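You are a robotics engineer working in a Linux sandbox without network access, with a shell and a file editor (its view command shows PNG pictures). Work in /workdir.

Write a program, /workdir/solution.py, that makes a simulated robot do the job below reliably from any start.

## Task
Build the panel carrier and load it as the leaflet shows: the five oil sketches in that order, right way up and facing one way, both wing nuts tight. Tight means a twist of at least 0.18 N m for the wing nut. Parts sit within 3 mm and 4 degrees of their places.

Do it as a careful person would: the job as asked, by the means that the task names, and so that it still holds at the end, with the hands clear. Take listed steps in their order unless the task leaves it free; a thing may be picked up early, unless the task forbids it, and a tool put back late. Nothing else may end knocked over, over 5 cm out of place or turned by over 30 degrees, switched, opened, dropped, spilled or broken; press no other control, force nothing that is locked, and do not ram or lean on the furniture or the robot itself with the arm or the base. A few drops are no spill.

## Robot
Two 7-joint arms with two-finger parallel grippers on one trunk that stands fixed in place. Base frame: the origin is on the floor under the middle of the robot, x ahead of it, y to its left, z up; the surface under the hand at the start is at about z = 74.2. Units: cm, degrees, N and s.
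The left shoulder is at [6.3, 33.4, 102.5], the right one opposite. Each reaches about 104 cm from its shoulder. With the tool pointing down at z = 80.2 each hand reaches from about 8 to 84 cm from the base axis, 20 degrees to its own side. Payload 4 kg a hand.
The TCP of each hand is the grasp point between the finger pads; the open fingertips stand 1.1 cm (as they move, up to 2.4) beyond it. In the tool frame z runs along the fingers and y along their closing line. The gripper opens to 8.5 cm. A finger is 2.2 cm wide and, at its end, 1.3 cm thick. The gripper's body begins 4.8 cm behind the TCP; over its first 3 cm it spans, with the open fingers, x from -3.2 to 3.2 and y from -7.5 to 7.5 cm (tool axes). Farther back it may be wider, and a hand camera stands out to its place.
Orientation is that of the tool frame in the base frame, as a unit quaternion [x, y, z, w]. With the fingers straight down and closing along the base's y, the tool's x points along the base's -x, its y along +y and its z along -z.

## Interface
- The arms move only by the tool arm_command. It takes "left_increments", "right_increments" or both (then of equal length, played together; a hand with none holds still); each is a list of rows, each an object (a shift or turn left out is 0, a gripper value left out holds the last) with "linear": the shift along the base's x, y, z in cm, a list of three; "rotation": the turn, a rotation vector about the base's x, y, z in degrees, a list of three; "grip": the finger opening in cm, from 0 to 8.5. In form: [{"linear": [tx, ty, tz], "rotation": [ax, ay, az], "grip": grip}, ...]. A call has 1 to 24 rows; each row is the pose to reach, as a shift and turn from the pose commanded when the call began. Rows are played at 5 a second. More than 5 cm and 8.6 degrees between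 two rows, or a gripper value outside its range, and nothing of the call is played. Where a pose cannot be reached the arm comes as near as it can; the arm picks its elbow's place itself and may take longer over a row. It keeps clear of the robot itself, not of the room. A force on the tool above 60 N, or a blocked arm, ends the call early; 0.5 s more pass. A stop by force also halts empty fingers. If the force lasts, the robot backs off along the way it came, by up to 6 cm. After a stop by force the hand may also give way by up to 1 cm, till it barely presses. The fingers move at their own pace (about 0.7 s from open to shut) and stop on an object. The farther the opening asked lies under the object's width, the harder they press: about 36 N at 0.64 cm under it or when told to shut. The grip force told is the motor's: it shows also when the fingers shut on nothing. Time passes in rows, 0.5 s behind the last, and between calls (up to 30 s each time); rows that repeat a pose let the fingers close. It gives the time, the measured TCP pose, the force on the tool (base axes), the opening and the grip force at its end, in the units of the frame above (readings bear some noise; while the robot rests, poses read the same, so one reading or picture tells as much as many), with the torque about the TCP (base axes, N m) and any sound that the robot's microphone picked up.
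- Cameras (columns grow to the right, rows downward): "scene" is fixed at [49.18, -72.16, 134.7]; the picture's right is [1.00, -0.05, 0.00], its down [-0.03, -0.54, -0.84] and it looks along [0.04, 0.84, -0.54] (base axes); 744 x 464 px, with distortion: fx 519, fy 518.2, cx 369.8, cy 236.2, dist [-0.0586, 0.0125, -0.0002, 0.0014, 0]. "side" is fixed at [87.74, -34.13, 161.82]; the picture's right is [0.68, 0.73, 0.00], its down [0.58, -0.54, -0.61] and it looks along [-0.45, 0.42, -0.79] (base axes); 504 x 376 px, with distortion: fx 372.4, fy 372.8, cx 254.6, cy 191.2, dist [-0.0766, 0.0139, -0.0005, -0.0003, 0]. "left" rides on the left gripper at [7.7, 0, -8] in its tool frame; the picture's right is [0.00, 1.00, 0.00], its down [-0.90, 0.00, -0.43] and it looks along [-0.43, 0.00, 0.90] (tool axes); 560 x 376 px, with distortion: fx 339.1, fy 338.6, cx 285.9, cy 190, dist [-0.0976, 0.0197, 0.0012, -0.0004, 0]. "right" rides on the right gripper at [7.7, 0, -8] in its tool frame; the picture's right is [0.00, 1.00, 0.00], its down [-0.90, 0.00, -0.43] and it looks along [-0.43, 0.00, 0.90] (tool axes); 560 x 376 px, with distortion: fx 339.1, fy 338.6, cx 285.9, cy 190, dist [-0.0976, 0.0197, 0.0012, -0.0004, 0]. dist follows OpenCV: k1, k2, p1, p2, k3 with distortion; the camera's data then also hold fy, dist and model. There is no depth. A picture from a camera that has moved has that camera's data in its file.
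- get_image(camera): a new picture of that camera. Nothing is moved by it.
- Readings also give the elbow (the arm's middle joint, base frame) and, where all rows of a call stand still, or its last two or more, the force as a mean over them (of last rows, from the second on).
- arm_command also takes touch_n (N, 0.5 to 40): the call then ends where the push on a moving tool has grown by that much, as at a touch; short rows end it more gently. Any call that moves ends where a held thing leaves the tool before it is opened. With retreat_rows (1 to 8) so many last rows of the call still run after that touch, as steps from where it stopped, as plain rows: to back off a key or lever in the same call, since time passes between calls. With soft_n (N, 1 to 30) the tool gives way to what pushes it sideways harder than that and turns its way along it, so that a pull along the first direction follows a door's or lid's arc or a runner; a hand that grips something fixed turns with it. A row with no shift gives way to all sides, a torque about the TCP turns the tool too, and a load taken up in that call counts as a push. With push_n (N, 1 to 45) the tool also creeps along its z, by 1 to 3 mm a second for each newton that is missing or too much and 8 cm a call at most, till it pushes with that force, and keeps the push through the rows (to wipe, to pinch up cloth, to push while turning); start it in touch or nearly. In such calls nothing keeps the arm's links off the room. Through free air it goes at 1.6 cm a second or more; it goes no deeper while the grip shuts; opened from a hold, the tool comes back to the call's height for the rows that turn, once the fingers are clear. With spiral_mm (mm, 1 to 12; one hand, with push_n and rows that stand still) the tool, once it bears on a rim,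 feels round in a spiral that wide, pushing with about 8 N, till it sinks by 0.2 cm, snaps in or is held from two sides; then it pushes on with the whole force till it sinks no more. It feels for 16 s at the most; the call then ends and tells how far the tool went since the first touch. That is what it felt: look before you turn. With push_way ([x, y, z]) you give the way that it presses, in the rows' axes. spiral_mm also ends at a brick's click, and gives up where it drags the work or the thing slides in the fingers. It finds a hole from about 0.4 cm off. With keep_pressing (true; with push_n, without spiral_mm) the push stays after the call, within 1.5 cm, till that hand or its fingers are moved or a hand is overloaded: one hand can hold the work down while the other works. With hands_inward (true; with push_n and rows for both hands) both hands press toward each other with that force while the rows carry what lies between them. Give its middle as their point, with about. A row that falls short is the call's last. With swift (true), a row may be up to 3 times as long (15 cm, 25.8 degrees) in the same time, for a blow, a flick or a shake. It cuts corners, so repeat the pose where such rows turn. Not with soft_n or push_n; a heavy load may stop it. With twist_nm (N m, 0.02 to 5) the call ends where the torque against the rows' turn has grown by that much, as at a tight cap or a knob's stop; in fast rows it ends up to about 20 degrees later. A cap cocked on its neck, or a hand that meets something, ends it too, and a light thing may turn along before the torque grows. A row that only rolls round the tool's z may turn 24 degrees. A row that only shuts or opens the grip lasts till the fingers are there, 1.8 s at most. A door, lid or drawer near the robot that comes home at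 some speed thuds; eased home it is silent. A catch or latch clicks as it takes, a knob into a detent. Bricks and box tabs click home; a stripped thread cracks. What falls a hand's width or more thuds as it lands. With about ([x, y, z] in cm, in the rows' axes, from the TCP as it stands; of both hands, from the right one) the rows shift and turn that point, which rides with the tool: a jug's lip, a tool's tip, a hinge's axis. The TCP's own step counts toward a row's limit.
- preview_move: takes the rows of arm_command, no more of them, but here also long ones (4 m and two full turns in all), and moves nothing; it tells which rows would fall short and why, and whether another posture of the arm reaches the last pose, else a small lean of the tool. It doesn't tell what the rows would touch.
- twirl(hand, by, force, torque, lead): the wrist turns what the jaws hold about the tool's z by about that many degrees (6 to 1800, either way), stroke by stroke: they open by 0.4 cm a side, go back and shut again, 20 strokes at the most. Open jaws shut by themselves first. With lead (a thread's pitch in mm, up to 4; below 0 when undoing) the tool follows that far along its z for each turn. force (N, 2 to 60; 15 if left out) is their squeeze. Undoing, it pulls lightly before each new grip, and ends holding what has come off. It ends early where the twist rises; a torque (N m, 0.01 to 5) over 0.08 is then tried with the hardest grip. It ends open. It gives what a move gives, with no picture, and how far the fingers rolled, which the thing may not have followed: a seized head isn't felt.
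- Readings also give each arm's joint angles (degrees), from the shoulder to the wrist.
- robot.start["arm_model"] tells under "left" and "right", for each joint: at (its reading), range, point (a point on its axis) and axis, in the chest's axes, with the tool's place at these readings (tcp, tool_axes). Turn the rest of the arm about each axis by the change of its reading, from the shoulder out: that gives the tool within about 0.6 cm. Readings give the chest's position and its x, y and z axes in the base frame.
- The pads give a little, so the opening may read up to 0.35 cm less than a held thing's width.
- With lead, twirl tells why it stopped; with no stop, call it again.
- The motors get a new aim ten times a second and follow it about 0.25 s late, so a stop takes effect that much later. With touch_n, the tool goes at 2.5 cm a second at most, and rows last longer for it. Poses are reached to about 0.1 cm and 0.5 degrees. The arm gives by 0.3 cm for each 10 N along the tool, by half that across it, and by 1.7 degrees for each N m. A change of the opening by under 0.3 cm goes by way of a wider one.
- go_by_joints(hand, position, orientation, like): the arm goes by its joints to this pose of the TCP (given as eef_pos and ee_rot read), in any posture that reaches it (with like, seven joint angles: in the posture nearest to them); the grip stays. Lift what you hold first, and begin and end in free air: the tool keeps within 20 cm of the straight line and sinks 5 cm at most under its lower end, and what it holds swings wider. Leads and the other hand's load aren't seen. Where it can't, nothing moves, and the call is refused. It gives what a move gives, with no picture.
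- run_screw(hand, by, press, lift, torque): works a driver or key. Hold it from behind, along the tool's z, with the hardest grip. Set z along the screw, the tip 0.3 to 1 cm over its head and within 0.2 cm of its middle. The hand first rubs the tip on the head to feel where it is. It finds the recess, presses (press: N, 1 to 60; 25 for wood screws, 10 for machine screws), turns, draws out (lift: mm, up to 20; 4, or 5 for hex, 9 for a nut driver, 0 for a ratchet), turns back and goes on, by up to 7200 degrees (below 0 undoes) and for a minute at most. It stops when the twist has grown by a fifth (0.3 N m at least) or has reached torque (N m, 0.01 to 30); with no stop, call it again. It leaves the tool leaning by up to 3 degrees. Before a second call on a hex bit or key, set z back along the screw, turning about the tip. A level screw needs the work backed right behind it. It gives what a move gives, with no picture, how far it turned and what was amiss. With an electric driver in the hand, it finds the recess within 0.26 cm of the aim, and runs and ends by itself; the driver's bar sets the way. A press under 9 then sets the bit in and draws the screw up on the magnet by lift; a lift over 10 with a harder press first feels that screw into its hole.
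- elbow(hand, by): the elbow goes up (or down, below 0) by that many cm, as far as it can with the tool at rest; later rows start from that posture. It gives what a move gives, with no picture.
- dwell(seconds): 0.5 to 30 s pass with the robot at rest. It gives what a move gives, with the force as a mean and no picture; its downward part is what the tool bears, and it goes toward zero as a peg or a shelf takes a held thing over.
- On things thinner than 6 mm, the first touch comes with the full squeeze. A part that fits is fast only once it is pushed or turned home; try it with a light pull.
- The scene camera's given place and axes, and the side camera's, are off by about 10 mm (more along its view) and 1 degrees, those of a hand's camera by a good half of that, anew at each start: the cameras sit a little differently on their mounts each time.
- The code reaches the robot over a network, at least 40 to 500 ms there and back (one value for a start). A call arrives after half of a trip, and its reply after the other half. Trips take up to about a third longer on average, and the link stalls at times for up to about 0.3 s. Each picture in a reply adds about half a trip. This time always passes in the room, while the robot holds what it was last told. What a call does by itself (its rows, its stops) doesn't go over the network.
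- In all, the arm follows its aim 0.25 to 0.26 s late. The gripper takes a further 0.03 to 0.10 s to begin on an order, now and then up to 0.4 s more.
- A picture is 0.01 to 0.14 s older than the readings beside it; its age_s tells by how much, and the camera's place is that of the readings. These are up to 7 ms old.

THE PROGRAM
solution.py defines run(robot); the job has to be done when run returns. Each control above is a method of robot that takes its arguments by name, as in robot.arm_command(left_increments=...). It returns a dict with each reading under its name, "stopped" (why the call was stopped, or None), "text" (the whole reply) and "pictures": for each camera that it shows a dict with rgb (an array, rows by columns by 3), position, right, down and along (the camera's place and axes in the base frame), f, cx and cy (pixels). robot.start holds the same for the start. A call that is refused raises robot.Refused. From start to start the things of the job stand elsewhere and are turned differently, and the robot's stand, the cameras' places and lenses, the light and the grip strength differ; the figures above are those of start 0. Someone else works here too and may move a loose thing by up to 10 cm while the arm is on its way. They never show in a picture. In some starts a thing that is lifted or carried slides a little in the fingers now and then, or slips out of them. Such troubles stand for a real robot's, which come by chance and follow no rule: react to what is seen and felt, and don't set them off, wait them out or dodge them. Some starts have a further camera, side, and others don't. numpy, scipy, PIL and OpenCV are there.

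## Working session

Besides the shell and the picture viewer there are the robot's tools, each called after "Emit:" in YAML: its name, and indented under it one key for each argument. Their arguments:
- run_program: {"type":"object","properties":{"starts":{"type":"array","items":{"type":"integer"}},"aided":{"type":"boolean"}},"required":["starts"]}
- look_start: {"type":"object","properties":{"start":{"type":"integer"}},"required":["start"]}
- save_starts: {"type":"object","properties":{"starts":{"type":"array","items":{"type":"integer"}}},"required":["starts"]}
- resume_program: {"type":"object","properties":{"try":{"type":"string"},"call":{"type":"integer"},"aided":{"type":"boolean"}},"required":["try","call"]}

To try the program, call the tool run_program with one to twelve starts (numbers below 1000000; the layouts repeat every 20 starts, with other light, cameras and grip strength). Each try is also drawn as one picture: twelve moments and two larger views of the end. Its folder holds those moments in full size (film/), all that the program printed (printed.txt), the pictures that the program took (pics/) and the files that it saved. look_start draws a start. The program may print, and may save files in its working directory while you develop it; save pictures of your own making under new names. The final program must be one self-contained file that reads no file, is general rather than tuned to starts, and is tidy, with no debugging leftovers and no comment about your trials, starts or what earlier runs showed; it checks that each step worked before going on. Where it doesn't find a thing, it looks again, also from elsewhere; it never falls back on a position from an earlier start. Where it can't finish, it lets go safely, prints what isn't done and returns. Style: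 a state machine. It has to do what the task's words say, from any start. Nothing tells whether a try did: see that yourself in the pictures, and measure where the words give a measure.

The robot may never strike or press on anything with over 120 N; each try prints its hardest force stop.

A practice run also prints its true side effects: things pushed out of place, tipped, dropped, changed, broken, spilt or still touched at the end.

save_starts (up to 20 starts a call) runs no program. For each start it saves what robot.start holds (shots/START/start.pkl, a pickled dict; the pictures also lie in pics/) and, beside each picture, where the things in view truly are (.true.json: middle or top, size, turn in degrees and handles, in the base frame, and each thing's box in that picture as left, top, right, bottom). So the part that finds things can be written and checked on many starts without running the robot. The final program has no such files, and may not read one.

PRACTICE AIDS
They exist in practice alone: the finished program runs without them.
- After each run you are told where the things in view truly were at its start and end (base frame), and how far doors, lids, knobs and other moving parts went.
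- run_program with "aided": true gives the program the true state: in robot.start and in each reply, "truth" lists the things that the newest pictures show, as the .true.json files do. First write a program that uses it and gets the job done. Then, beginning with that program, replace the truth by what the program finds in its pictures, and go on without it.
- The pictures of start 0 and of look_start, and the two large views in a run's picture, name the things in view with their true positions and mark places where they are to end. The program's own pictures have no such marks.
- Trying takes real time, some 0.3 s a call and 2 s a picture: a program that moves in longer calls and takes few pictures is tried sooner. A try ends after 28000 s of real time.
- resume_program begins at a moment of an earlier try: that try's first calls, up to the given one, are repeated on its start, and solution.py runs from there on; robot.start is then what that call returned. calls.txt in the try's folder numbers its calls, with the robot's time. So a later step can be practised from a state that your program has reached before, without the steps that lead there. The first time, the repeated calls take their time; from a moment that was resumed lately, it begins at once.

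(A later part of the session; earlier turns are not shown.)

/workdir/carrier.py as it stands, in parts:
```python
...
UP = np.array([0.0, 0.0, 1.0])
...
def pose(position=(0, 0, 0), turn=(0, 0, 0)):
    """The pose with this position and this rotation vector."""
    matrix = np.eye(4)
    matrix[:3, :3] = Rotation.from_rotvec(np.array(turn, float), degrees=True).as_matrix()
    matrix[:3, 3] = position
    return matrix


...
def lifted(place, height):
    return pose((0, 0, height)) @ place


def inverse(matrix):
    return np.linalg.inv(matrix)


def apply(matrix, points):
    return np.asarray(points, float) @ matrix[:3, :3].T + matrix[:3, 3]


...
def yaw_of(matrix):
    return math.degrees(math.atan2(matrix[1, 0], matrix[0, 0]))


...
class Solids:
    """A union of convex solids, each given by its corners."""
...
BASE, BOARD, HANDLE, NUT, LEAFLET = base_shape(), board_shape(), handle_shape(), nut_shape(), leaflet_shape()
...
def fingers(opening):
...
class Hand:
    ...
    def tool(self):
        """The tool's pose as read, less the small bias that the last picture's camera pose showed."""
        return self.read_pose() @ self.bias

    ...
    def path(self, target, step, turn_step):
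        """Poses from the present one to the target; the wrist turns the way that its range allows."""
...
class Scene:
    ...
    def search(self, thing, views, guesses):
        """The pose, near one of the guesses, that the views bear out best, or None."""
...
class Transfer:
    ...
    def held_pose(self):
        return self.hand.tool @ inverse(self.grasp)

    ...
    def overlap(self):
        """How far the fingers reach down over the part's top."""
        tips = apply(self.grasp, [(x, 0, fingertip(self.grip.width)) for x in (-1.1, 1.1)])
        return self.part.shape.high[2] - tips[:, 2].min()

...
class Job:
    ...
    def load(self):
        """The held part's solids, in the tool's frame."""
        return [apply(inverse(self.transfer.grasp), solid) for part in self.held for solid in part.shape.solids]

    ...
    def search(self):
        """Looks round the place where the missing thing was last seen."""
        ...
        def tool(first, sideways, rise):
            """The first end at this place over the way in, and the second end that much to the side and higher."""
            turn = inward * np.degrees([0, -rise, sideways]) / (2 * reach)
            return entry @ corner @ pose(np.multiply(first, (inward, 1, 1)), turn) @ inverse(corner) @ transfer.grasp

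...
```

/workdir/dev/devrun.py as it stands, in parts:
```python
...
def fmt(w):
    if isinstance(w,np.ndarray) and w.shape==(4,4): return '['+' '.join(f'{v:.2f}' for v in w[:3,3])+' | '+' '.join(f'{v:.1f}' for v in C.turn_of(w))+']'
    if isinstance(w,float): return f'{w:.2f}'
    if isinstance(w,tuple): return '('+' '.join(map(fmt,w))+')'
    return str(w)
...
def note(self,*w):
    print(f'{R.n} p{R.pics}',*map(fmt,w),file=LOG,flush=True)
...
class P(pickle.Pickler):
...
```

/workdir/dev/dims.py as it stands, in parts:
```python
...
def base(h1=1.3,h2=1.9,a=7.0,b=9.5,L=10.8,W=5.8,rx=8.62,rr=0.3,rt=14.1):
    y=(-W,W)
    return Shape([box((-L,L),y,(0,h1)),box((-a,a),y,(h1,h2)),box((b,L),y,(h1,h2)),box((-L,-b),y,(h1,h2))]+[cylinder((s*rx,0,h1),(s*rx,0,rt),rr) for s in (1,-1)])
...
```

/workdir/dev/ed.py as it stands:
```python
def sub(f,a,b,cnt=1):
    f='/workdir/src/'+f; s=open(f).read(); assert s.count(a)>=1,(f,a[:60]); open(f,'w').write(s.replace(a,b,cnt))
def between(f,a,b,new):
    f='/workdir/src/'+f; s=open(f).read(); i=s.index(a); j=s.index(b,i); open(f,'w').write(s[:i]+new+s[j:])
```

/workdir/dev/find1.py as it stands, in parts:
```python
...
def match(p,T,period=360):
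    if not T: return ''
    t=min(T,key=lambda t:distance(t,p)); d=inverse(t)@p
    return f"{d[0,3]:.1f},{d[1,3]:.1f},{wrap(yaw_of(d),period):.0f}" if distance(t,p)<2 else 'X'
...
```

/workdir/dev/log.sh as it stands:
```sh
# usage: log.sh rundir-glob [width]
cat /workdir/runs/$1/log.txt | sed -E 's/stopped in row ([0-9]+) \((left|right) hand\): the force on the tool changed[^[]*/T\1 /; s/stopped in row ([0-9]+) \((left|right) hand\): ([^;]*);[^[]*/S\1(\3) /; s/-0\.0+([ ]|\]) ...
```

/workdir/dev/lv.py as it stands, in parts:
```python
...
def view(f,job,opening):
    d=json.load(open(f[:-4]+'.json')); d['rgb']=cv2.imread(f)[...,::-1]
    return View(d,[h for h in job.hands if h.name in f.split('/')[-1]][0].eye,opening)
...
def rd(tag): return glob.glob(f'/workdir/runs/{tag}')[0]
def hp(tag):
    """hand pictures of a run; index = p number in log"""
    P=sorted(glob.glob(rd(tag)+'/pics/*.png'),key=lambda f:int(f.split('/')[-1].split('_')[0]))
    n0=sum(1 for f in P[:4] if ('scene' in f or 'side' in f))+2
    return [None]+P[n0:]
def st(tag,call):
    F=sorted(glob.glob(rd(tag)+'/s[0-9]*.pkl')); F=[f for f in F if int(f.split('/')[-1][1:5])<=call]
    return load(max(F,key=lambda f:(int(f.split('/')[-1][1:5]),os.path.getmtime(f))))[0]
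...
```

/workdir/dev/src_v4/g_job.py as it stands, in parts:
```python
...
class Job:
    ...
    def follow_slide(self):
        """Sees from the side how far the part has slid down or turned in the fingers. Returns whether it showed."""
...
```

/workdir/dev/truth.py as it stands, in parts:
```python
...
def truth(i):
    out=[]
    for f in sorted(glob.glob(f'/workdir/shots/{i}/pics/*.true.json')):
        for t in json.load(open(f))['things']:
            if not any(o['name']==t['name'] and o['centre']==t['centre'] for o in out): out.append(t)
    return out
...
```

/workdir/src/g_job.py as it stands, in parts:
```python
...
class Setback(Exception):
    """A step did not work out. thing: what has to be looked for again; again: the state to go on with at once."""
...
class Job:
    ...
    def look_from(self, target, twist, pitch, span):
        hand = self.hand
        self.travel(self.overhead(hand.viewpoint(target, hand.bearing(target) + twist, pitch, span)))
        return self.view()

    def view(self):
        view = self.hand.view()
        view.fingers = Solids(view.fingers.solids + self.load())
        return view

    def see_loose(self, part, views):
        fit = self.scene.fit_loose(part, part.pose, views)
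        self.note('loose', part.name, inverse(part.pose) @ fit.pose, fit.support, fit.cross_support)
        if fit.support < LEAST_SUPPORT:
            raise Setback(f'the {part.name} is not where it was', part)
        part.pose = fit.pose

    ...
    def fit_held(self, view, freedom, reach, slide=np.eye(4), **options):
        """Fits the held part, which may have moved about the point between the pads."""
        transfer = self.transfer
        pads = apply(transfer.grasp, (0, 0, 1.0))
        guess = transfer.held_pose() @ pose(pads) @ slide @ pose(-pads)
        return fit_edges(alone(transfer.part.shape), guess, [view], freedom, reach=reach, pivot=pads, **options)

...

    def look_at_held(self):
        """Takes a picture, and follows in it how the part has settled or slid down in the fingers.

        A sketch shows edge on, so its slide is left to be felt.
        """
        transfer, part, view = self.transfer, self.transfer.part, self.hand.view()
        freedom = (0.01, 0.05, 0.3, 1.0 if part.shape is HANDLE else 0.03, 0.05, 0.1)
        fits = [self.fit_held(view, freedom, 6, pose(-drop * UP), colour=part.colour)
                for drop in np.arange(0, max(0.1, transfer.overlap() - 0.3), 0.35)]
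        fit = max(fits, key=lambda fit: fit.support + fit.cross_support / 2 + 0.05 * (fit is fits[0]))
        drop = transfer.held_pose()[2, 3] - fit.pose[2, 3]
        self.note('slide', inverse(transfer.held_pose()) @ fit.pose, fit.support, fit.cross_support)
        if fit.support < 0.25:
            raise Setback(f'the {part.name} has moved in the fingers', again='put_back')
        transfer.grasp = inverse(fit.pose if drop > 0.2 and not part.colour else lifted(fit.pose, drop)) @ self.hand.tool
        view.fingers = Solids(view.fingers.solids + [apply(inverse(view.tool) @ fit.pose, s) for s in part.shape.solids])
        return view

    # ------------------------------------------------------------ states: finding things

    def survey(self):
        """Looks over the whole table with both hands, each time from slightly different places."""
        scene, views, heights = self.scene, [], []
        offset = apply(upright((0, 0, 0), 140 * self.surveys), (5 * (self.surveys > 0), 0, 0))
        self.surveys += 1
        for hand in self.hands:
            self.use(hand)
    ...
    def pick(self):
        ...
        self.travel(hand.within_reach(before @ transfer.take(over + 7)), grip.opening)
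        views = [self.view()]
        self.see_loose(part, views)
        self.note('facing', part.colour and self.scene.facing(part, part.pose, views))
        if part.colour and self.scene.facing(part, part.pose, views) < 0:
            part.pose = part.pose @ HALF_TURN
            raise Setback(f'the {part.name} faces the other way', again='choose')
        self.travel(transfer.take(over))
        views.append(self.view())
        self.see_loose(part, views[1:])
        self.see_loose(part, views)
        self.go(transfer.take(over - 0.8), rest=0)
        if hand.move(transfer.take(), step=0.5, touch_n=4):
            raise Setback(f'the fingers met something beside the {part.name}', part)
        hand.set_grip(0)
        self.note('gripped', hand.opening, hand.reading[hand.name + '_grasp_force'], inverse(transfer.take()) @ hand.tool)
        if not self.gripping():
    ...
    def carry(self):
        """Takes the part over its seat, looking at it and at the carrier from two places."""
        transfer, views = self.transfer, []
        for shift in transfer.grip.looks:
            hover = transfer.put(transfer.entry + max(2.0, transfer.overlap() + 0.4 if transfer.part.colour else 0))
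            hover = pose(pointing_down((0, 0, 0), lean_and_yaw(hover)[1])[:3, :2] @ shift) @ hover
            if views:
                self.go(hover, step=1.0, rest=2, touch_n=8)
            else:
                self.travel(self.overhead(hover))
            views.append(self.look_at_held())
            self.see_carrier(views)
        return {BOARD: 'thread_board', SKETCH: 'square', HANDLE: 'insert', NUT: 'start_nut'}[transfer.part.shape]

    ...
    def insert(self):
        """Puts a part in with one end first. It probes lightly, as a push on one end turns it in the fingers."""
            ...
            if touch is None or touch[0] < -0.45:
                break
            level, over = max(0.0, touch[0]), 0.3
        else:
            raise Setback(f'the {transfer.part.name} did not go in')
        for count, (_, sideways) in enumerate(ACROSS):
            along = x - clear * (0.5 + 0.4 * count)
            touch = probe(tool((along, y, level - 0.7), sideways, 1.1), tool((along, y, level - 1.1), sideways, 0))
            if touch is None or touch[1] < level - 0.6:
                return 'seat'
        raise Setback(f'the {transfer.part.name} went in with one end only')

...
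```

Emit:
run_program:
  starts: [27,23]
  aided: true

```text
start 27: the program ran to its end; ended at 1065 s after 526 calls; force stops 0; side effects: none; picture: runs/029_start27/film.png
truly, at the start (base frame, cm): carrier base middle [43.2, -3.6, 81.3], turned 48.0 degrees; grooved end board middle [43.7, 17.6, 79.6], turned 52.0 degrees; grooved end board middle [35.7, 32.2, 79.6], turned -76.0 degrees; purple oil sketch middle [38.8, -31.9, 79.8], turned -77.0 degrees; blue oil sketch middle [49.7, -29.3, 79.8], turned -77.0 degrees; green oil sketch middle [33.3, -33.2, 79.8], turned -77.0 degrees; yellow oil sketch middle [55.1, -28.0, 79.8], turned -77.0 degrees; red oil sketch middle [44.2, -30.6, 79.8], turned -77.0 degrees; carrying handle middle [55.1, 27.8, 76.7], turned -88.0 degrees; wing nut middle [61.2, 11.7, 75.3], turned 67.0 degrees; wing nut middle [63.6, 4.1, 75.3], turned -116.0 degrees; slotted drying stand middle [44.2, -30.6, 75.4], turned -77.0 degrees; leaflet middle [81.0, -2.7, 87.5], turned -80.0 degrees
truly, at the end (base frame, cm): carrier base middle [43.1, -3.6, 81.3], turned 48.0 degrees; grooved end board middle [48.5, 2.6, 80.9], turned 48.0 degrees; grooved end board middle [37.5, -9.6, 80.9], turned -132.0 degrees; purple oil sketch middle [40.0, -0.9, 81.0], turned 48.0 degrees; blue oil sketch middle [41.5, -2.2, 81.0], turned 48.0 degrees; green oil sketch middle [43.0, -3.5, 81.0], turned 48.0 degrees; yellow oil sketch middle [44.4, -4.9, 81.0], turned 48.0 degrees; red oil sketch middle [45.9, -6.2, 81.0], turned 48.0 degrees; carrying handle middle [43.0, -3.5, 88.9], turned -132.0 degrees; wing nut middle [48.8, 2.8, 88.7], turned 38.0 degrees; wing nut middle [37.3, -9.9, 88.7], turned 18.0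 degrees; slotted drying stand middle [44.1, -30.6, 75.4], turned -77.0 degrees
insert: the yellow went in with one end only
The carrier is built and loaded, and both nuts are tight.

start 23: the program ran to its end; ended at 940 s after 549 calls; force stops 0; side effects: none; picture: runs/029_start23/film.png
truly, at the start (base frame, cm): carrier base middle [41.2, -0.4, 81.3], turned 135.0 degrees; grooved end board middle [49.5, 19.0, 79.6], turned 82.0 degrees; grooved end board middle [35.7, 23.3, 79.6], turned -102.0 degrees; purple oil sketch middle [41.4, -38.2, 79.8], turned -60.0 degrees; blue oil sketch middle [51.1, -32.6, 79.8], turned -60.0 degrees; green oil sketch middle [36.6, -41.0, 79.8], turned -60.0 degrees; yellow oil sketch middle [55.9, -29.8, 79.8], turned -60.0 degrees; red oil sketch middle [46.2, -35.4, 79.8], turned -60.0 degrees; carrying handle middle [48.9, 33.9, 76.7], turned -5.0 degrees; wing nut middle [59.2, -6.9, 75.3], turned 158.0 degrees; wing nut middle [51.1, -14.9, 75.3], turned 176.0 degrees; slotted drying stand middle [46.2, -35.4, 75.4], turned -60.0 degrees; leaflet middle [80.3, 3.0, 87.5], turned -79.0 degrees
truly, at the end (base frame, cm): carrier base middle [42.4, -1.3, 81.3], turned 136.0 degrees; grooved end board middle [36.6, 4.5, 81.0], turned 136.0 degrees; grooved end board middle [48.3, -6.9, 81.0], turned -45.0 degrees; purple oil sketch middle [45.2, 1.7, 81.0], turned -44.0 degrees; blue oil sketch middle [43.9, 0.3, 81.0], turned -44.0 degrees; green oil sketch middle [36.3, -40.7, 79.8], turned -60.0 degrees; yellow oil sketch middle [55.9, -29.8, 79.8], turned -60.0 degrees; red oil sketch middle [46.2, -35.4, 79.8], turned -60.0 degrees; carrying handle middle [48.9, 33.9, 76.7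], turned -5.0 degrees; wing nut middle [59.2, -6.9, 75.3], turned 158.0 degrees; wing nut middle [51.1, -14.9, 75.3], turned 176.0 degrees; slotted drying stand middle [46.2, -35.4, 75.4], turned -60.0 degrees
insert: the blue went in with one end only
insert: the blue went in with one end only
insert: the blue went in with one end only
insert: the blue went in with one end only
insert: the green went in with one end only
insert: the green went in with one end only
insert: the green went in with one end only
insert: the green went in with one end only
insert: the green went in with one end only
insert: the green went in with one end only
insert: the green went in with one end only
insert: the green went in with one end only
insert: the green went in with one end only
Not done: handle not fitted, red not fitted, yellow not fitted, green not fitted, nut not fitted, nut not fitted
```

```bash
cd /workdir; sh dev/log.sh 029_start23 130 | grep -E "square|probe|held|slide|transfer|SETBACK|carrier" | sed -n '12,75p' | cut -d' ' -f1,3-
```

```text
70 slide [0.01 0.01 0.01 | 0 0 0] 0.80 0.72
70 carrier [-0.02 0.09 0.02 | 0 0 0.7] 0.89 0.90
78 carrier [0.00 -0.04 -0.01 | 0 0 -0.3] 0.88 0.87
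78 transfer purple right [41.30 -38.33 74.82 | 0 0.0 -59.8] [0.00 4.00 1.70 | 0 0.0 0] [0.07 0 9.07 | -179.8 0 7.9] 0.24
89 held [-0.02 0.03 0 | 0.2 0 0.0] 0.56 0.53
93 slide [-0.01 -0.07 -0.31 | 0 0 0.1] 0.49 0.42
93 carrier [-0.01 0.02 -0.02 | 0 0 0.1] 0.87 0.87
95 slide [-0.01 -0.02 -0.38 | 0 0 0.0] 0.51 0.47
95 carrier [0 0 0.02 | 0 0 0] 0.88 0.85
95 == square t=203 real=301
97 square T17 [-0.02 0.04 0.10 | 0 -0.1 0.1] [ 0.3 -0.7  0.8] [-0.02  0.03  0.02]
99 held [0.04 0.08 0 | -0.1 0 -0.1] 0.64 0.60
101 probe False [-0.08  0.03 -0.73  0.01 -0.02  0.96]
103 probe False [ 0.05 -0.06 -1.16  0.05 -0.03 -1.15]
108 carrier [0.03 -0.01 0.04 | 0 0 -0.1] 0.85 0.84
108 transfer blue right [51.04 -32.68 74.82 | 0 0.0 -59.8] [0.00 2.00 1.70 | 0 0.0 0] [0.07 0 9.07 | -179.8 0 7.9] 0.26
118 held [0.07 -0.01 0 | 0.1 0 -0.1] 0.59 0.43
122 slide [-0.01 -0.06 -0.13 | 0 0 0.2] 0.63 0.51
122 carrier [-0.08 0.08 -0.06 | 0 0.0 0.5] 0.67 0.78
124 slide [-0.01 -0.04 -0.50 | 0 0 0.2] 0.64 0.42
124 carrier [0.02 -0.06 0.01 | 0 0 -0.3] 0.73 0.76
124 == square t=257 real=361
126 square T15 [-0.02 0 0.74 | -0.1 -0.2 0.2] [-0.3  0.3  0.2] [-0.05 -0.03  0.02]
128 held [-0.02 0.05 0 | 0 0 0.0] 0.71 0.48
130 probe True [-0.11  0.07  0.05 -0.02  0.1   1.61]
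132 probe False [-0.24 -0.06 -0.71 -0.14 -0.05  0.96]
134 probe True [ 0.16  0.04 -0.73  0.17 -0.08 -0.01]
136 probe True [ 0.11  0.02 -0.75  0.14  0.07  0.05]
138 probe True [ 0.16 -0.01 -0.68  0.18  0.14  0.12]
140 probe True [ 0.18 -0.   -0.88  0.19 -0.09 -0.3 ]
142 probe True [ 0.26  0.05 -0.67  0.27  0.23  0.06]
144 probe True [ 0.22  0.08 -0.77  0.25 -0.14  0.02]
144 SETBACK insert the blue went in with one end only
148 slide [0 0 -0.48 | 0 0 0.1] 0.70 0.59
148 carrier [0.05 0.08 -0.01 | 0 0.0 -0.1] 0.68 0.74
150 slide [-0.01 -0.01 -0.72 | 0 0 0] 0.64 0.57
150 carrier [0.02 -0.06 0.02 | 0 0 -0.3] 0.77 0.83
150 == square t=295 real=413
152 square T14 [-0.04 0.04 0.24 | 0 -0.2 0] [0.2 0.6 1. ] [-0.05 -0.06  0.  ]
154 held [0.00 0.06 0 | 0 0.0 0] 0.73 0.56
156 probe False [-0.23  0.06 -0.72 -0.15  0.06  0.92]
158 probe True [ 0.1  -0.05 -0.77  0.12 -0.04 -0.07]
160 probe True [ 0.09  0.07 -0.77  0.12  0.08  0.04]
162 probe True [ 0.11  0.05 -0.82  0.13  0.03 -0.  ]
164 probe True [ 0.13 -0.07 -0.87  0.13 -0.2  -0.43]
166 probe True [ 0.12  0.02 -0.77  0.14  0.13  0.02]
168 probe True [ 0.14  0.01 -0.96  0.14 -0.09 -0.51]
168 SETBACK insert the blue went in with one end only
172 slide [-0.01 0.03 -0.20 | 0 0.0 0] 0.66 0.64
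172 carrier [0.05 0.03 -0.02 | 0 0.0 0.3] 0.71 0.80
174 slide [-0.01 -0.02 -0.30 | 0 0.0 0] 0.67 0.58
174 carrier [0.00 -0.04 0.02 | 0 0 -0.2] 0.78 0.85
174 == square t=331 real=457
176 square T14 [0.04 0.03 0 | -0.1 -0.1 0] [ 0.4  0.3 -0.4] [-0.07  0.01  0.02]
178 held [0 0.04 0 | 0 0 0] 0.75 0.56
180 probe False [-0.15  0.01 -0.6  -0.06 -0.01  1.  ]
182 probe True [ 0.04  0.04 -0.76  0.06  0.03  0.04]
184 probe True [ 0.04  0.02 -0.72  0.06  0.01  0.07]
186 probe True [ 0.05  0.03 -0.73  0.08  0.04  0.05]
188 probe True [ 0.04 -0.   -0.81  0.06 -0.12 -0.05]
190 probe True [ 0.11 -0.02 -0.78  0.13  0.04  0.07]
192 probe True [ 0.11  0.01 -0.77  0.14 -0.23  0.17]
192 SETBACK insert the blue went in with one end only
199 spiral S4(it sank and bears again, or is held from two sides) [-0.07 -0.13 -0.08 | 0.5 0 0.8] [ 0.11 -0.34  3.73]
```

```bash
cd /workdir/dev; cat > heldtruth.py <<'EOF'
from lv import *
import re
N={'board':'end board','handle':'handle','nut':'wing nut'}
tag=sys.argv[1]; P=hp(tag); T={p:(n,t) for n,p,t in map(json.loads,open(rd(tag)+'/truth.jsonl'))}
for k in range(int(sys.argv[2]),int(sys.argv[3])+1):
    n,tr=T[k]; job=st(tag,n); t=job.transfer; v=view(P[k],job,t.grip.width)
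    e=v.tool@inverse(t.grasp); c=apply(e,t.part.shape.high/2*UP)
    oo=[(np.array(x['centre'])-c,x) for x in tr if N.get(t.part.name,t.part.name) in x['name']]
    b=[x for x in tr if 'base' in x['name']]; bo=[x for x in tr if 'board' in x['name']]
    dd,x=min(oo,key=lambda a:np.linalg.norm(a[0])) if oo else (np.zeros(3),dict(tilt=None,yaw=None))
    print(k,n,t.part.name,np.round(dd@e[:3,:3],2),x['tilt'],x['yaw'],round(yaw_of(e),1),'| base',b and (b[0]['centre'],b[0]['yaw']),fmt(job.scene.base.pose),[(x['centre'],x['yaw'],x['tilt']) for x in bo])
EOF
sh log.sh 029_start23 100 | grep -E "^(118|122|128|154|178) "; python heldtruth.py 029_start23 33 48
```

```text
118 p36 held [0.07 -0.01 0 | 0.1 0 -0.1] 0.59 0.43
118 p36 == lift t=244 real=346
122 p37 slide [-0.01 -0.06 -0.13 | 0 0 0.2] 0.63 0.51
122 p37 carrier [-0.08 0.08 -0.06 | 0 0.0 0.5] 0.67 0.78
128 p39 held [-0.02 0.05 0 | 0 0 0.0] 0.71 0.48
128 p39 == insert t=264 real=371
154 p42 held [0.00 0.06 0 | 0 0.0 0] 0.73 0.56
154 p42 == insert t=302 real=420
178 p45 held [0 0.04 0 | 0 0 0] 0.75 0.56
178 p45 == insert t=338 real=465
33 108 blue [ 29.5  -19.85  -8.78] 0 -60.0 -45.0 | base ([41.3, -0.4, 81.3], 135.0) [41.36 -0.49 74.28 | -0.0 0.0 -44.9] [([35.6, 5.4, 81.0], 136.0, 0), ([47.2, -6.2, 81.0], -45.0, 0)]
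34 111 blue [ -0.     9.11 -11.96] 0 -60.0 -59.4 | base ([41.3, -0.4, 81.3], 135.0) [41.36 -0.49 74.28 | -0.0 0.0 -44.9] [([35.6, 5.4, 81.0], 136.0, 0), ([47.2, -6.2, 81.0], -45.0, 0)]
35 114 blue [ 0.12 -0.   -4.83] 0 -60.0 -59.8 | base ([41.3, -0.4, 81.3], 135.0) [41.36 -0.49 74.28 | -0.0 0.0 -44.9] [([35.6, 5.4, 81.0], 136.0, 0), ([47.2, -6.2, 81.0], -45.0, 0)]
36 118 blue [-0.08  0.05 -0.07] 0 -60.0 -60.0 | base ([41.3, -0.4, 81.3], 135.0) [41.36 -0.49 74.28 | -0.0 0.0 -44.9] [([35.6, 5.4, 81.0], 136.0, 0), ([47.2, -6.2, 81.0], -45.0, 0)]
37 122 blue [-0.02  0.08 -0.07] 0 -45.0 -44.8 | base ([41.3, -0.4, 81.3], 135.0) [41.36 -0.49 74.28 | -0.0 0.0 -44.9] [([35.6, 5.4, 81.0], 136.0, 0), ([47.2, -6.2, 81.0], -45.0, 0)]
38 124 blue [ 0.04  0.16 -0.04] 0 -45.0 -44.5 | base ([41.3, -0.4, 81.3], 135.0) [41.33 -0.43 74.23 | -0.0 0.0 -44.7] [([35.6, 5.4, 81.0], 136.0, 0), ([47.2, -6.2, 81.0], -45.0, 0)]
39 128 blue [0.01 0.16 0.05] 0 -45.0 -44.5 | base ([41.3, -0.4, 81.3], 135.0) [41.33 -0.43 74.23 | -0.0 0.0 -44.7] [([35.6, 5.4, 81.0], 136.0, 0), ([47.2, -6.2, 81.0], -45.0, 0)]
40 148 blue [ 0.02  0.21 -0.2 ] 1 -45.0 -44.8 | base ([41.4, -0.4, 81.3], 135.0) [41.33 -0.43 74.23 | -0.0 0.0 -44.7] [([35.7, 5.4, 81.0], 135.0, 0), ([47.3, -6.2, 81.0], -45.0, 0)]
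41 150 blue [ 0.07  0.18 -0.2 ] 0 -45.0 -44.6 | base ([41.4, -0.4, 81.3], 135.0) [41.40 -0.46 74.24 | -0.0 0.0 -45.1] [([35.7, 5.4, 81.0], 135.0, 0), ([47.3, -6.2, 81.0], -45.0, 0)]
42 154 blue [-0.01  0.17  0.11] 0 -46.0 -45.1 | base ([41.4, -0.4, 81.3], 135.0) [41.40 -0.46 74.24 | -0.0 0.0 -45.1] [([35.7, 5.4, 81.0], 135.0, 0), ([47.3, -6.2, 81.0], -45.0, 0)]
43 172 blue [-0.01  0.21  0.1 ] 0 -46.0 -45.1 | base ([41.4, -0.4, 81.3], 135.0) [41.40 -0.46 74.24 | -0.0 0.0 -45.1] [([35.7, 5.4, 81.0], 135.0, 0), ([47.3, -6.2, 81.0], -45.0, 0)]
44 174 blue [-0.04  0.15  0.08] 0 -46.0 -45.1 | base ([41.4, -0.4, 81.3], 135.0) [41.43 -0.50 74.24 | -0.0 0.0 -45.0] [([35.7, 5.4, 81.0], 135.0, 0), ([47.3, -6.2, 81.0], -45.0, 0)]
45 178 blue [0.04 0.19 0.08] 0 -46.0 -45.0 | base ([41.4, -0.4, 81.3], 135.0) [41.43 -0.50 74.24 | -0.0 0.0 -45.0] [([35.7, 5.4, 81.0], 135.0, 0), ([47.3, -6.2, 81.0], -45.0, 0)]
46 204 blue [  0.02   9.   -11.84] 0 -60.0 -60.2 | base ([41.5, -0.5, 81.3], 135.0) [41.43 -0.50 74.24 | -0.0 0.0 -45.0] [([35.7, 5.4, 81.0], 135.0, 0), ([47.3, -6.2, 81.0], -46.0, 0)]
47 207 blue [ 0.07 -0.07 -4.89] 0 -60.0 -59.8 | base ([41.5, -0.5, 81.3], 135.0) [41.43 -0.50 74.24 | -0.0 0.0 -45.0] [([35.7, 5.4, 81.0], 135.0, 0), ([47.3, -6.2, 81.0], -46.0, 0)]
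48 211 blue [ 0.01  0.08 -0.04] 0 -60.0 -60.0 | base ([41.5, -0.5, 81.3], 135.0) [41.43 -0.50 74.24 | -0.0 0.0 -45.0] [([35.7, 5.4, 81.0], 135.0, 0), ([47.3, -6.2, 81.0], -46.0, 0)]
```

```bash
cd /workdir/dev; cat > yerr.py <<'EOF'
from lv import *
import re
N={'board':'end board','handle':'handle','nut':'wing nut'}
R={}
for d in sorted(glob.glob('/workdir/runs/02[2479]_*')):
    tag=d.split('/')[-1]
    if not os.path.exists(d+'/truth.jsonl'): continue
    P=hp(tag); T={p:t for n,p,t in map(json.loads,open(d+'/truth.jsonl'))}
    L=[l for l in open(d+'/log.txt') if '==' in l]; row=[]
    for i,l in enumerate(L):
        m=re.match(r'(\d+) p(\d+) == (insert)',l)
        if not m or not any('== pick' in x for x in L[max(0,i-4):i]): continue
        call,p=int(m[1]),int(m[2]); job=load(f'{d}/s{call:04d}_insert.pkl')[0]; t=job.transfer
        if not t.part.colour or p not in T: continue
        j=max(k for k in range(i) if re.search('== (lift|carry)',L[k]) and '== pick' in L[k-1]); w=L[j].split(); g0=load(f'{d}/s{int(w[0]):04d}_{w[3]}.pkl')[0].transfer.grasp
        v=view(P[p],job,0.4); tr=T[p]
        s=[x for x in tr if t.part.name in x['name']]; bo=[x for x in tr if 'board' in x['name']]
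        if not s or len(bo)<2: continue
        B=job.scene.base.pose; mid=np.mean([x['centre'] for x in bo],0); eb=(mid-B[:3,3])@B[:3,:3]
        es=[(np.array(s[0]['centre'])-apply(v.tool@inverse(g),5*UP))@B[:3,:3] for g in (g0,t.grasp)]
        sgn=np.sign(v.tool[:3,1]@B[:3,1])
        R.setdefault(tag[:3],[]).append([eb[1]*sgn,es[0][1]*sgn,es[1][1]*sgn,(es[0][1]-eb[1])*sgn,(es[1][1]-eb[1])*sgn])
        row.append('%s %.2f/%.2f/%.2f'%(t.hand.name[0],*R[tag[:3]][-1][:3]))
    print(tag,' '.join(row))
for k,v in R.items(): v=np.array(v); print(k,len(v),'mean',v.mean(0),'rms',np.sqrt((v**2).mean(0)))
EOF
python yerr.py
```

```text
022_start10 r 0.04/0.04/-0.02 r 0.06/0.02/-0.01 r 0.05/0.09/0.04 r 0.07/0.03/-0.01 r 0.07/0.04/0.04
022_start11 r -0.05/-0.07/-0.09 r -0.07/-0.12/-0.13 r -0.10/-0.11/-0.11 r -0.11/-0.07/-0.09 r -0.12/-0.11/-0.13
022_start12 r -0.07/0.03/-0.08 r -0.04/0.02/-0.08 r -0.06/-0.03/-0.13 r -0.04/-0.03/-0.09 r -0.07/-0.03/-0.11
022_start13 r 0.01/-0.00/0.00 r 0.05/0.11/0.10 r 0.02/0.07/0.06 r 0.02/0.05/0.03 r -0.01/-0.01/-0.01
022_start14 l -0.15/-0.03/-0.09 r 0.13/0.12/0.13 l -0.12/-0.09/-0.14 r 0.08/0.09/0.09 r 0.08/0.08/0.10
022_start15 r -0.10/-0.06/-0.10 r -0.11/-0.12/-0.16 r -0.06/-0.11/-0.12 r -0.07/-0.12/-0.19 r -0.07/-0.08/-0.11
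022_start2 r 0.01/0.05/0.04 r 0.09/0.01/-0.03 r 0.06/0.07/0.01 r 0.08/0.12/0.06
022_start5 r -0.11/-0.03/-0.03 r -0.07/-0.07/-0.08 r -0.09/-0.09/-0.10
022_start6 r 0.11/0.05/0.03
022_start7 r 0.03/-0.02/-0.01 r 0.02/0.01/0.07
022_start8 r -0.02/-0.04/-0.11 r -0.00/0.04/-0.02
022_start9 r -0.06/-0.04/-0.07 r -0.07/-0.02/-0.04 r -0.06/-0.03/-0.06 r -0.05/-0.05/-0.08
024_start13 r 0.07/0.05/0.05 r 0.11/0.06/0.06 r 0.02/0.05/0.05 r 0.06/0.01/0.01 r 0.02/-0.01/-0.01
024_start20 l -0.07/-0.03/-0.04
024_start7 r -0.05/-0.00/-0.01 r -0.04/0.02/0.02 r -0.05/0.05/0.05 r -0.06/0.06/0.06 r -0.01/0.03/0.03
027_start13 r 0.05/0.03/0.01 r 0.01/0.05/0.03 r 0.09/0.07/0.11 r 0.05/0.10/0.08 r 0.05/0.03/0.02
027_start2 
027_start20 l -0.06/-0.04/-0.04
027_start21 r -0.10/-0.08/-0.11 r -0.07/-0.04/-0.08 r -0.05/-0.04/-0.03 r -0.08/-0.11/-0.14 r -0.10/-0.08/-0.13
027_start22 
027_start5 r 0.00/-0.04/0.01 r -0.05/-0.08/-0.04 r -0.09/-0.12/-0.07 r -0.11/-0.07/-0.05 r -0.12/-0.08/-0.05
029_start23 r -0.05/-0.09/-0.17 r -0.07/-0.06/-0.16 r -0.09/-0.06/-0.16 r 0.00/-0.04/-0.12 r -0.01/-0.00/-0.10 r -0.05/-0.06/-0.15
029_start27 r 0.11/0.12/-0.08 r 0.09/0.05/-0.10 r 0.07/0.21/0.08 r 0.06/0.06/-0.00 r 0.09/0.11/-0.01
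022 46 mean [-0.02 -0.01 -0.04  0.01 -0.02] rms [0.07 0.07 0.09 0.04 0.05]
024 11 mean [-0.    0.03  0.02  0.03  0.03] rms [0.06 0.04 0.04 0.06 0.06]
027 16 mean [-0.04 -0.03 -0.03  0.    0.01] rms [0.07 0.07 0.08 0.03 0.03]
029 11 mean [ 0.01  0.02 -0.09  0.01 -0.1 ] rms [0.07 0.09 0.12 0.05 0.12]
```

```bash
cd /workdir/dev; cat > /tmp/e1.py <<'EOF'
import sys; sys.path.insert(0,'/workdir/dev')
from ed import *
G='g_job.py'
between(G,"    def look_at_held(self):","    # ------------------------------------------------------------ states: finding things",'''    def follow_slide(self, view):
        """Sees how far the part has slid down in the fingers. A sketch shows edge on, so its slide has to be felt."""
        transfer, part = self.transfer, self.transfer.part
        if part.colour:
            return
        freedom = (0.01, 0.01, 0.3, 1.0 if part.shape is HANDLE else 0.03, 0.05, 0.03)
        fits = [self.fit_held(view, freedom, 6, pose(-drop * UP))
                for drop in np.arange(0, max(0.1, transfer.overlap() - 0.3), 0.35)]
        fit = max(fits, key=lambda fit: fit.support + fit.cross_support / 2 + 0.05 * (fit is fits[0]))
        drop = transfer.held_pose()[2, 3] - fit.pose[2, 3]
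        self.note('slide', inverse(transfer.held_pose()) @ fit.pose, fit.support, fit.cross_support)
        if fit.support < 0.25:
            raise Setback(f'the {part.name} has moved in the fingers', again='put_back')
        transfer.grasp = inverse(fit.pose if drop > 0.2 else lifted(fit.pose, drop)) @ self.hand.tool

''')
between(G,"    def view(self):","    def see_loose(",'''    def view(self):
        """A picture by the hand in use, in which its load is known to hide things."""
        view = self.hand.view()
        if self.held:
            self.follow_slide(view)
        view.fingers = Solids(view.fingers.solids + self.load())
        return view

''')
sub(G,"views.append(self.look_at_held())","views.append(self.view())")
sub(G,"""                self.look_at_held()
""","""                self.view()
""")
sub(G,"touch[1] < level - 0.6:","touch[1] < level - 0.4:")
EOF
python /tmp/e1.py; cd ..; sh dev/usedev.sh; cd dev; timeout 300 python -u mock.py 0.06 5 | cut -c1-300 | tail -2
```

```text
The carrier is built and loaded, and both nuts are tight.
5 377 {'survey': 1, 'choose': 17, 'pick': 16, 'lift': 14, 'carry': 12, 'recover': 6, 'search': 6, 'thread_board': 3, 'seat': 8, 'release': 8, 'check': 8, 'square': 5, 'insert': 6, 'start_nut': 2, 'straddle': 4, 'stroke': 12, 'finish': 1}
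```

Emit:
run_program:
  starts: [23,25,26,24,20,22]
  aided: true

```text
start 23: the program ran to its end; ended at 1007 s after 507 calls; force stops 0; side effects: none; picture: runs/030_start23/film.png
truly, at the start (base frame, cm): carrier base middle [41.2, -0.4, 81.3], turned 135.0 degrees; grooved end board middle [49.5, 19.0, 79.6], turned 82.0 degrees; grooved end board middle [35.7, 23.3, 79.6], turned -102.0 degrees; purple oil sketch middle [41.4, -38.2, 79.8], turned -60.0 degrees; blue oil sketch middle [51.1, -32.6, 79.8], turned -60.0 degrees; green oil sketch middle [36.6, -41.0, 79.8], turned -60.0 degrees; yellow oil sketch middle [55.9, -29.8, 79.8], turned -60.0 degrees; red oil sketch middle [46.2, -35.4, 79.8], turned -60.0 degrees; carrying handle middle [48.9, 33.9, 76.7], turned -5.0 degrees; wing nut middle [59.2, -6.9, 75.3], turned 158.0 degrees; wing nut middle [51.1, -14.9, 75.3], turned 176.0 degrees; slotted drying stand middle [46.2, -35.4, 75.4], turned -60.0 degrees; leaflet middle [80.3, 3.0, 87.5], turned -79.0 degrees
truly, at the end (base frame, cm): carrier base middle [41.3, -0.3, 81.3], turned 135.0 degrees; grooved end board middle [35.6, 5.5, 80.9], turned 135.0 degrees; grooved end board middle [47.3, -6.0, 80.9], turned -45.0 degrees; purple oil sketch middle [44.3, 2.6, 81.0], turned -45.0 degrees; blue oil sketch middle [42.8, 1.2, 81.0], turned -45.0 degrees; green oil sketch middle [41.4, -0.2, 81.0], turned -44.0 degrees; yellow oil sketch middle [40.1, -1.7, 81.0], turned -45.0 degrees; red oil sketch middle [38.7, -3.1, 81.0], turned -45.0 degrees; carrying handle middle [41.4, -0.3, 88.9], turned -45.0 degrees; wing nut middle [35.2, 5.7, 88.7], turned -58.0 degrees; wing nut middle [47.5, -6.3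, 88.7], turned 100.0 degrees; slotted drying stand middle [46.2, -35.4, 75.4], turned -60.0 degrees
lift: the board left the fingers
The carrier is built and loaded, and both nuts are tight.

start 25: the program ran to its end; ended at 1344 s after 568 calls; force stops 0; side effects: none; picture: runs/030_start25/film.png
truly, at the start (base frame, cm): carrier base middle [37.1, 2.1, 81.3], turned -61.0 degrees; grooved end board middle [31.3, 25.3, 79.6], turned 89.0 degrees; grooved end board middle [46.2, 23.9, 79.6], turned -97.0 degrees; purple oil sketch middle [47.6, -22.6, 79.8], turned -91.0 degrees; blue oil sketch middle [58.8, -22.9, 79.8], turned -91.0 degrees; green oil sketch middle [42.0, -22.5, 79.8], turned -91.0 degrees; yellow oil sketch middle [64.4, -23.0, 79.8], turned -91.0 degrees; red oil sketch middle [53.2, -22.8, 79.8], turned -91.0 degrees; carrying handle middle [61.1, 22.6, 76.7], turned -89.0 degrees; wing nut middle [56.1, 4.5, 75.3], turned 153.0 degrees; wing nut middle [56.2, -0.4, 75.3], turned 154.0 degrees; slotted drying stand middle [53.2, -22.8, 75.4], turned -91.0 degrees; leaflet middle [75.6, 14.0, 87.5], turned -91.0 degrees
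truly, at the end (base frame, cm): carrier base middle [37.3, 3.3, 81.3], turned -56.0 degrees; grooved end board middle [32.8, 10.2, 80.9], turned 124.0 degrees; grooved end board middle [41.9, -3.4, 80.9], turned -56.0 degrees; purple oil sketch middle [40.6, 5.6, 81.0], turned -56.0 degrees; blue oil sketch middle [39.0, 4.5, 81.0], turned -56.0 degrees; green oil sketch middle [37.4, 3.4, 81.0], turned -56.0 degrees; yellow oil sketch middle [35.7, 2.2, 81.0], turned -56.0 degrees; red oil sketch middle [34.0, 1.2, 81.0], turned -56.0 degrees; carrying handle middle [37.3, 3.4, 88.9], turned -56.0 degrees; wing nut middle [42.1, -3.8, 88.7], turned 179.0 degrees; wing nut middle [32.5, 10.5, 88.7], turned -148.0 degrees
insert: the blue went in with one end only
pick: the green is not where it was
pick: the red faces the other way
pick: the nut is not where it was
straddle: the carrier is not where it was
The carrier is built and loaded, and both nuts are tight.

start 26: the program ran to its end; ended at 1126 s after 592 calls; force stops 0; side effects: none; picture: runs/030_start26/film.png
truly, at the start (base frame, cm): carrier base middle [32.6, -14.5, 81.3], turned -96.0 degrees; grooved end board middle [33.8, 11.5, 79.6], turned 92.0 degrees; grooved end board middle [38.2, 22.1, 79.6], turned -84.0 degrees; purple oil sketch middle [34.9, -39.5, 79.8], turned -70.0 degrees; blue oil sketch middle [45.5, -35.8, 79.8], turned -70.0 degrees; green oil sketch middle [29.7, -41.4, 79.8], turned -70.0 degrees; yellow oil sketch middle [50.7, -33.9, 79.8], turned -70.0 degrees; red oil sketch middle [40.2, -37.6, 79.8], turned -70.0 degrees; carrying handle middle [60.3, 4.1, 76.7], turned -96.0 degrees; wing nut middle [48.3, -10.2, 75.3], turned 124.0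 degrees; wing nut middle [53.3, -20.0, 75.3], turned -76.0 degrees; slotted drying stand middle [40.2, -37.6, 75.4], turned -70.0 degrees; leaflet middle [76.0, -7.2, 87.5], turned -92.0 degrees
truly, at the end (base frame, cm): carrier base middle [32.6, -14.5, 81.3], turned -96.0 degrees; grooved end board middle [33.4, -6.3, 80.9], turned 84.0 degrees; grooved end board middle [31.6, -22.6, 80.9], turned -96.0 degrees; purple oil sketch middle [28.5, -14.0, 81.0], turned 84.0 degrees; blue oil sketch middle [30.5, -14.2, 81.0], turned 84.0 degrees; green oil sketch middle [32.5, -14.5, 81.0], turned 84.0 degrees; yellow oil sketch middle [34.5, -14.6, 81.0], turned 83.0 degrees; red oil sketch middle [36.5, -14.8, 81.0], turned 84.0 degrees; carrying handle middle [32.6, -14.4, 88.9], turned -96.0 degrees; wing nut middle [31.6, -23.0, 88.7], turned -179.0 degrees; wing nut middle [33.5, -5.9, 88.7], turned -76.0 degrees; slotted drying stand middle [40.2, -37.7, 75.4], turned -70.0 degrees
survey: not found: yellow
insert: the blue went in with one end only
insert: the blue went in with one end only
pick: the handle is not where it was
The carrier is built and loaded, and both nuts are tight.

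start 24: the program ran to its end; ended at 1032 s after 531 calls; force stops 0; side effects: none; picture: runs/030_start24/film.png
truly, at the start (base frame, cm): carrier base middle [45.1, 3.9, 81.3], turned 180.0 degrees; grooved end board middle [46.4, 22.8, 79.6], turned 63.0 degrees; grooved end board middle [49.6, 38.5, 79.6], turned -69.0 degrees; purple oil sketch middle [46.0, -26.0, 79.8], turned -94.0 degrees; blue oil sketch middle [57.2, -26.7, 79.8], turned -94.0 degrees; green oil sketch middle [40.4, -25.6, 79.8], turned -94.0 degrees; yellow oil sketch middle [62.8, -27.1, 79.8], turned -94.0 degrees; red oil sketch middle [51.6, -26.4, 79.8], turned -94.0 degrees; carrying handle middle [64.0, 31.9, 76.7], turned -91.0 degrees; wing nut middle [58.2, 16.5, 75.3], turned -58.0 degrees; wing nut middle [61.2, -9.7, 75.3], turned -42.0 degrees; slotted drying stand middle [51.6, -26.4, 75.4], turned -94.0 degrees
truly, at the end (base frame, cm): carrier base middle [45.4, 3.9, 81.3], turned 177.0 degrees; grooved end board middle [53.6, 3.5, 80.9], turned -2.0 degrees; grooved end board middle [37.3, 4.2, 80.9], turned 177.0 degrees; purple oil sketch middle [45.3, -0.2, 81.0], turned 178.0 degrees; blue oil sketch middle [45.4, 1.9, 81.0], turned 178.0 degrees; green oil sketch middle [45.4, 3.9, 81.0], turned 178.0 degrees; yellow oil sketch middle [45.5, 5.9, 81.0], turned 178.0 degrees; red oil sketch middle [45.7, 7.9, 81.0], turned 178.0 degrees; carrying handle middle [45.5, 3.9, 88.9], turned -3.0 degrees; wing nut middle [54.0, 3.6, 88.7], turned 27.0 degrees; wing nut middle [36.8, 4.3, 88.7], turned 113.0 degrees
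insert: the yellow went in with one end only
insert: the handle went in with one end only
The carrier is built and loaded, and both nuts are tight.

start 20: the program ran to its end; ended at 990 s after 463 calls; force stops 0; side effects: none; picture: runs/030_start20/film.png
truly, at the start (base frame, cm): carrier base middle [47.1, 19.1, 81.3], turned -2.0 degrees; grooved end board middle [40.9, 31.1, 79.6], turned 117.0 degrees; grooved end board middle [46.9, 40.6, 79.6], turned -90.0 degrees; purple oil sketch middle [46.9, -23.4, 79.8], turned -62.0 degrees; blue oil sketch middle [56.8, -18.1, 79.8], turned -62.0 degrees; green oil sketch middle [42.0, -26.1, 79.8], turned -62.0 degrees; yellow oil sketch middle [61.7, -15.5, 79.8], turned -62.0 degrees; red oil sketch middle [51.8, -20.8, 79.8], turned -62.0 degrees; carrying handle middle [63.5, 30.5, 76.7], turned -95.0 degrees; wing nut middle [62.7, 5.6, 75.3], turned -112.0 degrees; wing nut middle [55.5, 2.6, 75.3], turned 57.0 degrees; slotted drying stand middle [51.8, -20.8, 75.4], turned -62.0 degrees
truly, at the end (base frame, cm): carrier base middle [46.9, 19.3, 81.3], turned -2.0 degrees; grooved end board middle [55.0, 19.1, 81.0], turned -2.0 degrees; grooved end board middle [38.7, 19.6, 80.9], turned 178.0 degrees; purple oil sketch middle [47.0, 23.4, 81.0], turned -2.0 degrees; blue oil sketch middle [46.9, 21.4, 81.0], turned -2.0 degrees; green oil sketch middle [46.9, 19.4, 81.0], turned -2.0 degrees; yellow oil sketch middle [46.7, 17.4, 81.0], turned -2.0 degrees; red oil sketch middle [46.6, 15.4, 81.0], turned -2.0 degrees; carrying handle middle [46.9, 19.3, 88.9], turned -2.0 degrees; wing nut middle [52.9, -1.6, 74.9], turned -34.0 degrees; leaflet middle [86.5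, 9.4, 87.5], turned -81.0 degrees; slotted drying stand middle [51.8, -20.8, 75.4], turned -62.0 degrees
insert: the blue went in with one end only
pick: a move was stopped: fell short
carry: the nut left the fingers
dev stop

start 22: the program ran to its end; ended at 1040 s after 563 calls; force stops 0; side effects: none; picture: runs/030_start22/film.png
truly, at the start (base frame, cm): carrier base middle [39.4, -10.4, 81.3], turned -3.0 degrees; grooved end board middle [30.7, 4.6, 79.6], turned 117.0 degrees; grooved end board middle [31.0, 15.9, 79.6], turned -86.0 degrees; purple oil sketch middle [37.7, -32.6, 79.8], turned -74.0 degrees; blue oil sketch middle [48.5, -29.4, 79.8], turned -74.0 degrees; green oil sketch middle [32.4, -34.1, 79.8], turned -74.0 degrees; yellow oil sketch middle [53.9, -27.8, 79.8], turned -74.0 degrees; red oil sketch middle [43.1, -31.0, 79.8], turned -74.0 degrees; carrying handle middle [48.4, 27.2, 76.7], turned 52.0 degrees; wing nut middle [54.4, 12.1, 75.3], turned -4.0 degrees; wing nut middle [58.6, 2.1, 75.3], turned -65.0 degrees; slotted drying stand middle [43.1, -31.0, 75.4], turned -74.0 degrees; leaflet middle [73.6, 6.0, 87.5], turned -88.0 degrees
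truly, at the end (base frame, cm): carrier base middle [39.4, -10.3, 81.3], turned -4.0 degrees; grooved end board middle [31.3, -9.6, 80.9], turned 176.0 degrees; grooved end board middle [47.6, -10.8, 80.9], turned -4.0 degrees; purple oil sketch middle [39.8, -6.3, 81.0], turned -4.0 degrees; blue oil sketch middle [39.7, -8.2, 81.0], turned -4.0 degrees; green oil sketch middle [39.5, -10.3, 81.0], turned -4.0 degrees; yellow oil sketch middle [39.3, -12.3, 81.0], turned -4.0 degrees; red oil sketch middle [39.2, -14.2, 81.0], turned -4.0 degrees; carrying handle middle [39.4, -10.3, 88.9], turned -4.0 degrees; wing nut middle [30.9, -9.7, 88.7], turned -1.0 degrees; wing nut middle [48.0, -10.9, 88.7], turned 20.0 degrees; slotted drying stand middle [43.1, -31.0, 75.4], turned -74.0 degrees
insert: the blue went in with one end only
insert: the blue went in with one end only
insert: the green went in with one end only
The carrier is built and loaded, and both nuts are tight.
```

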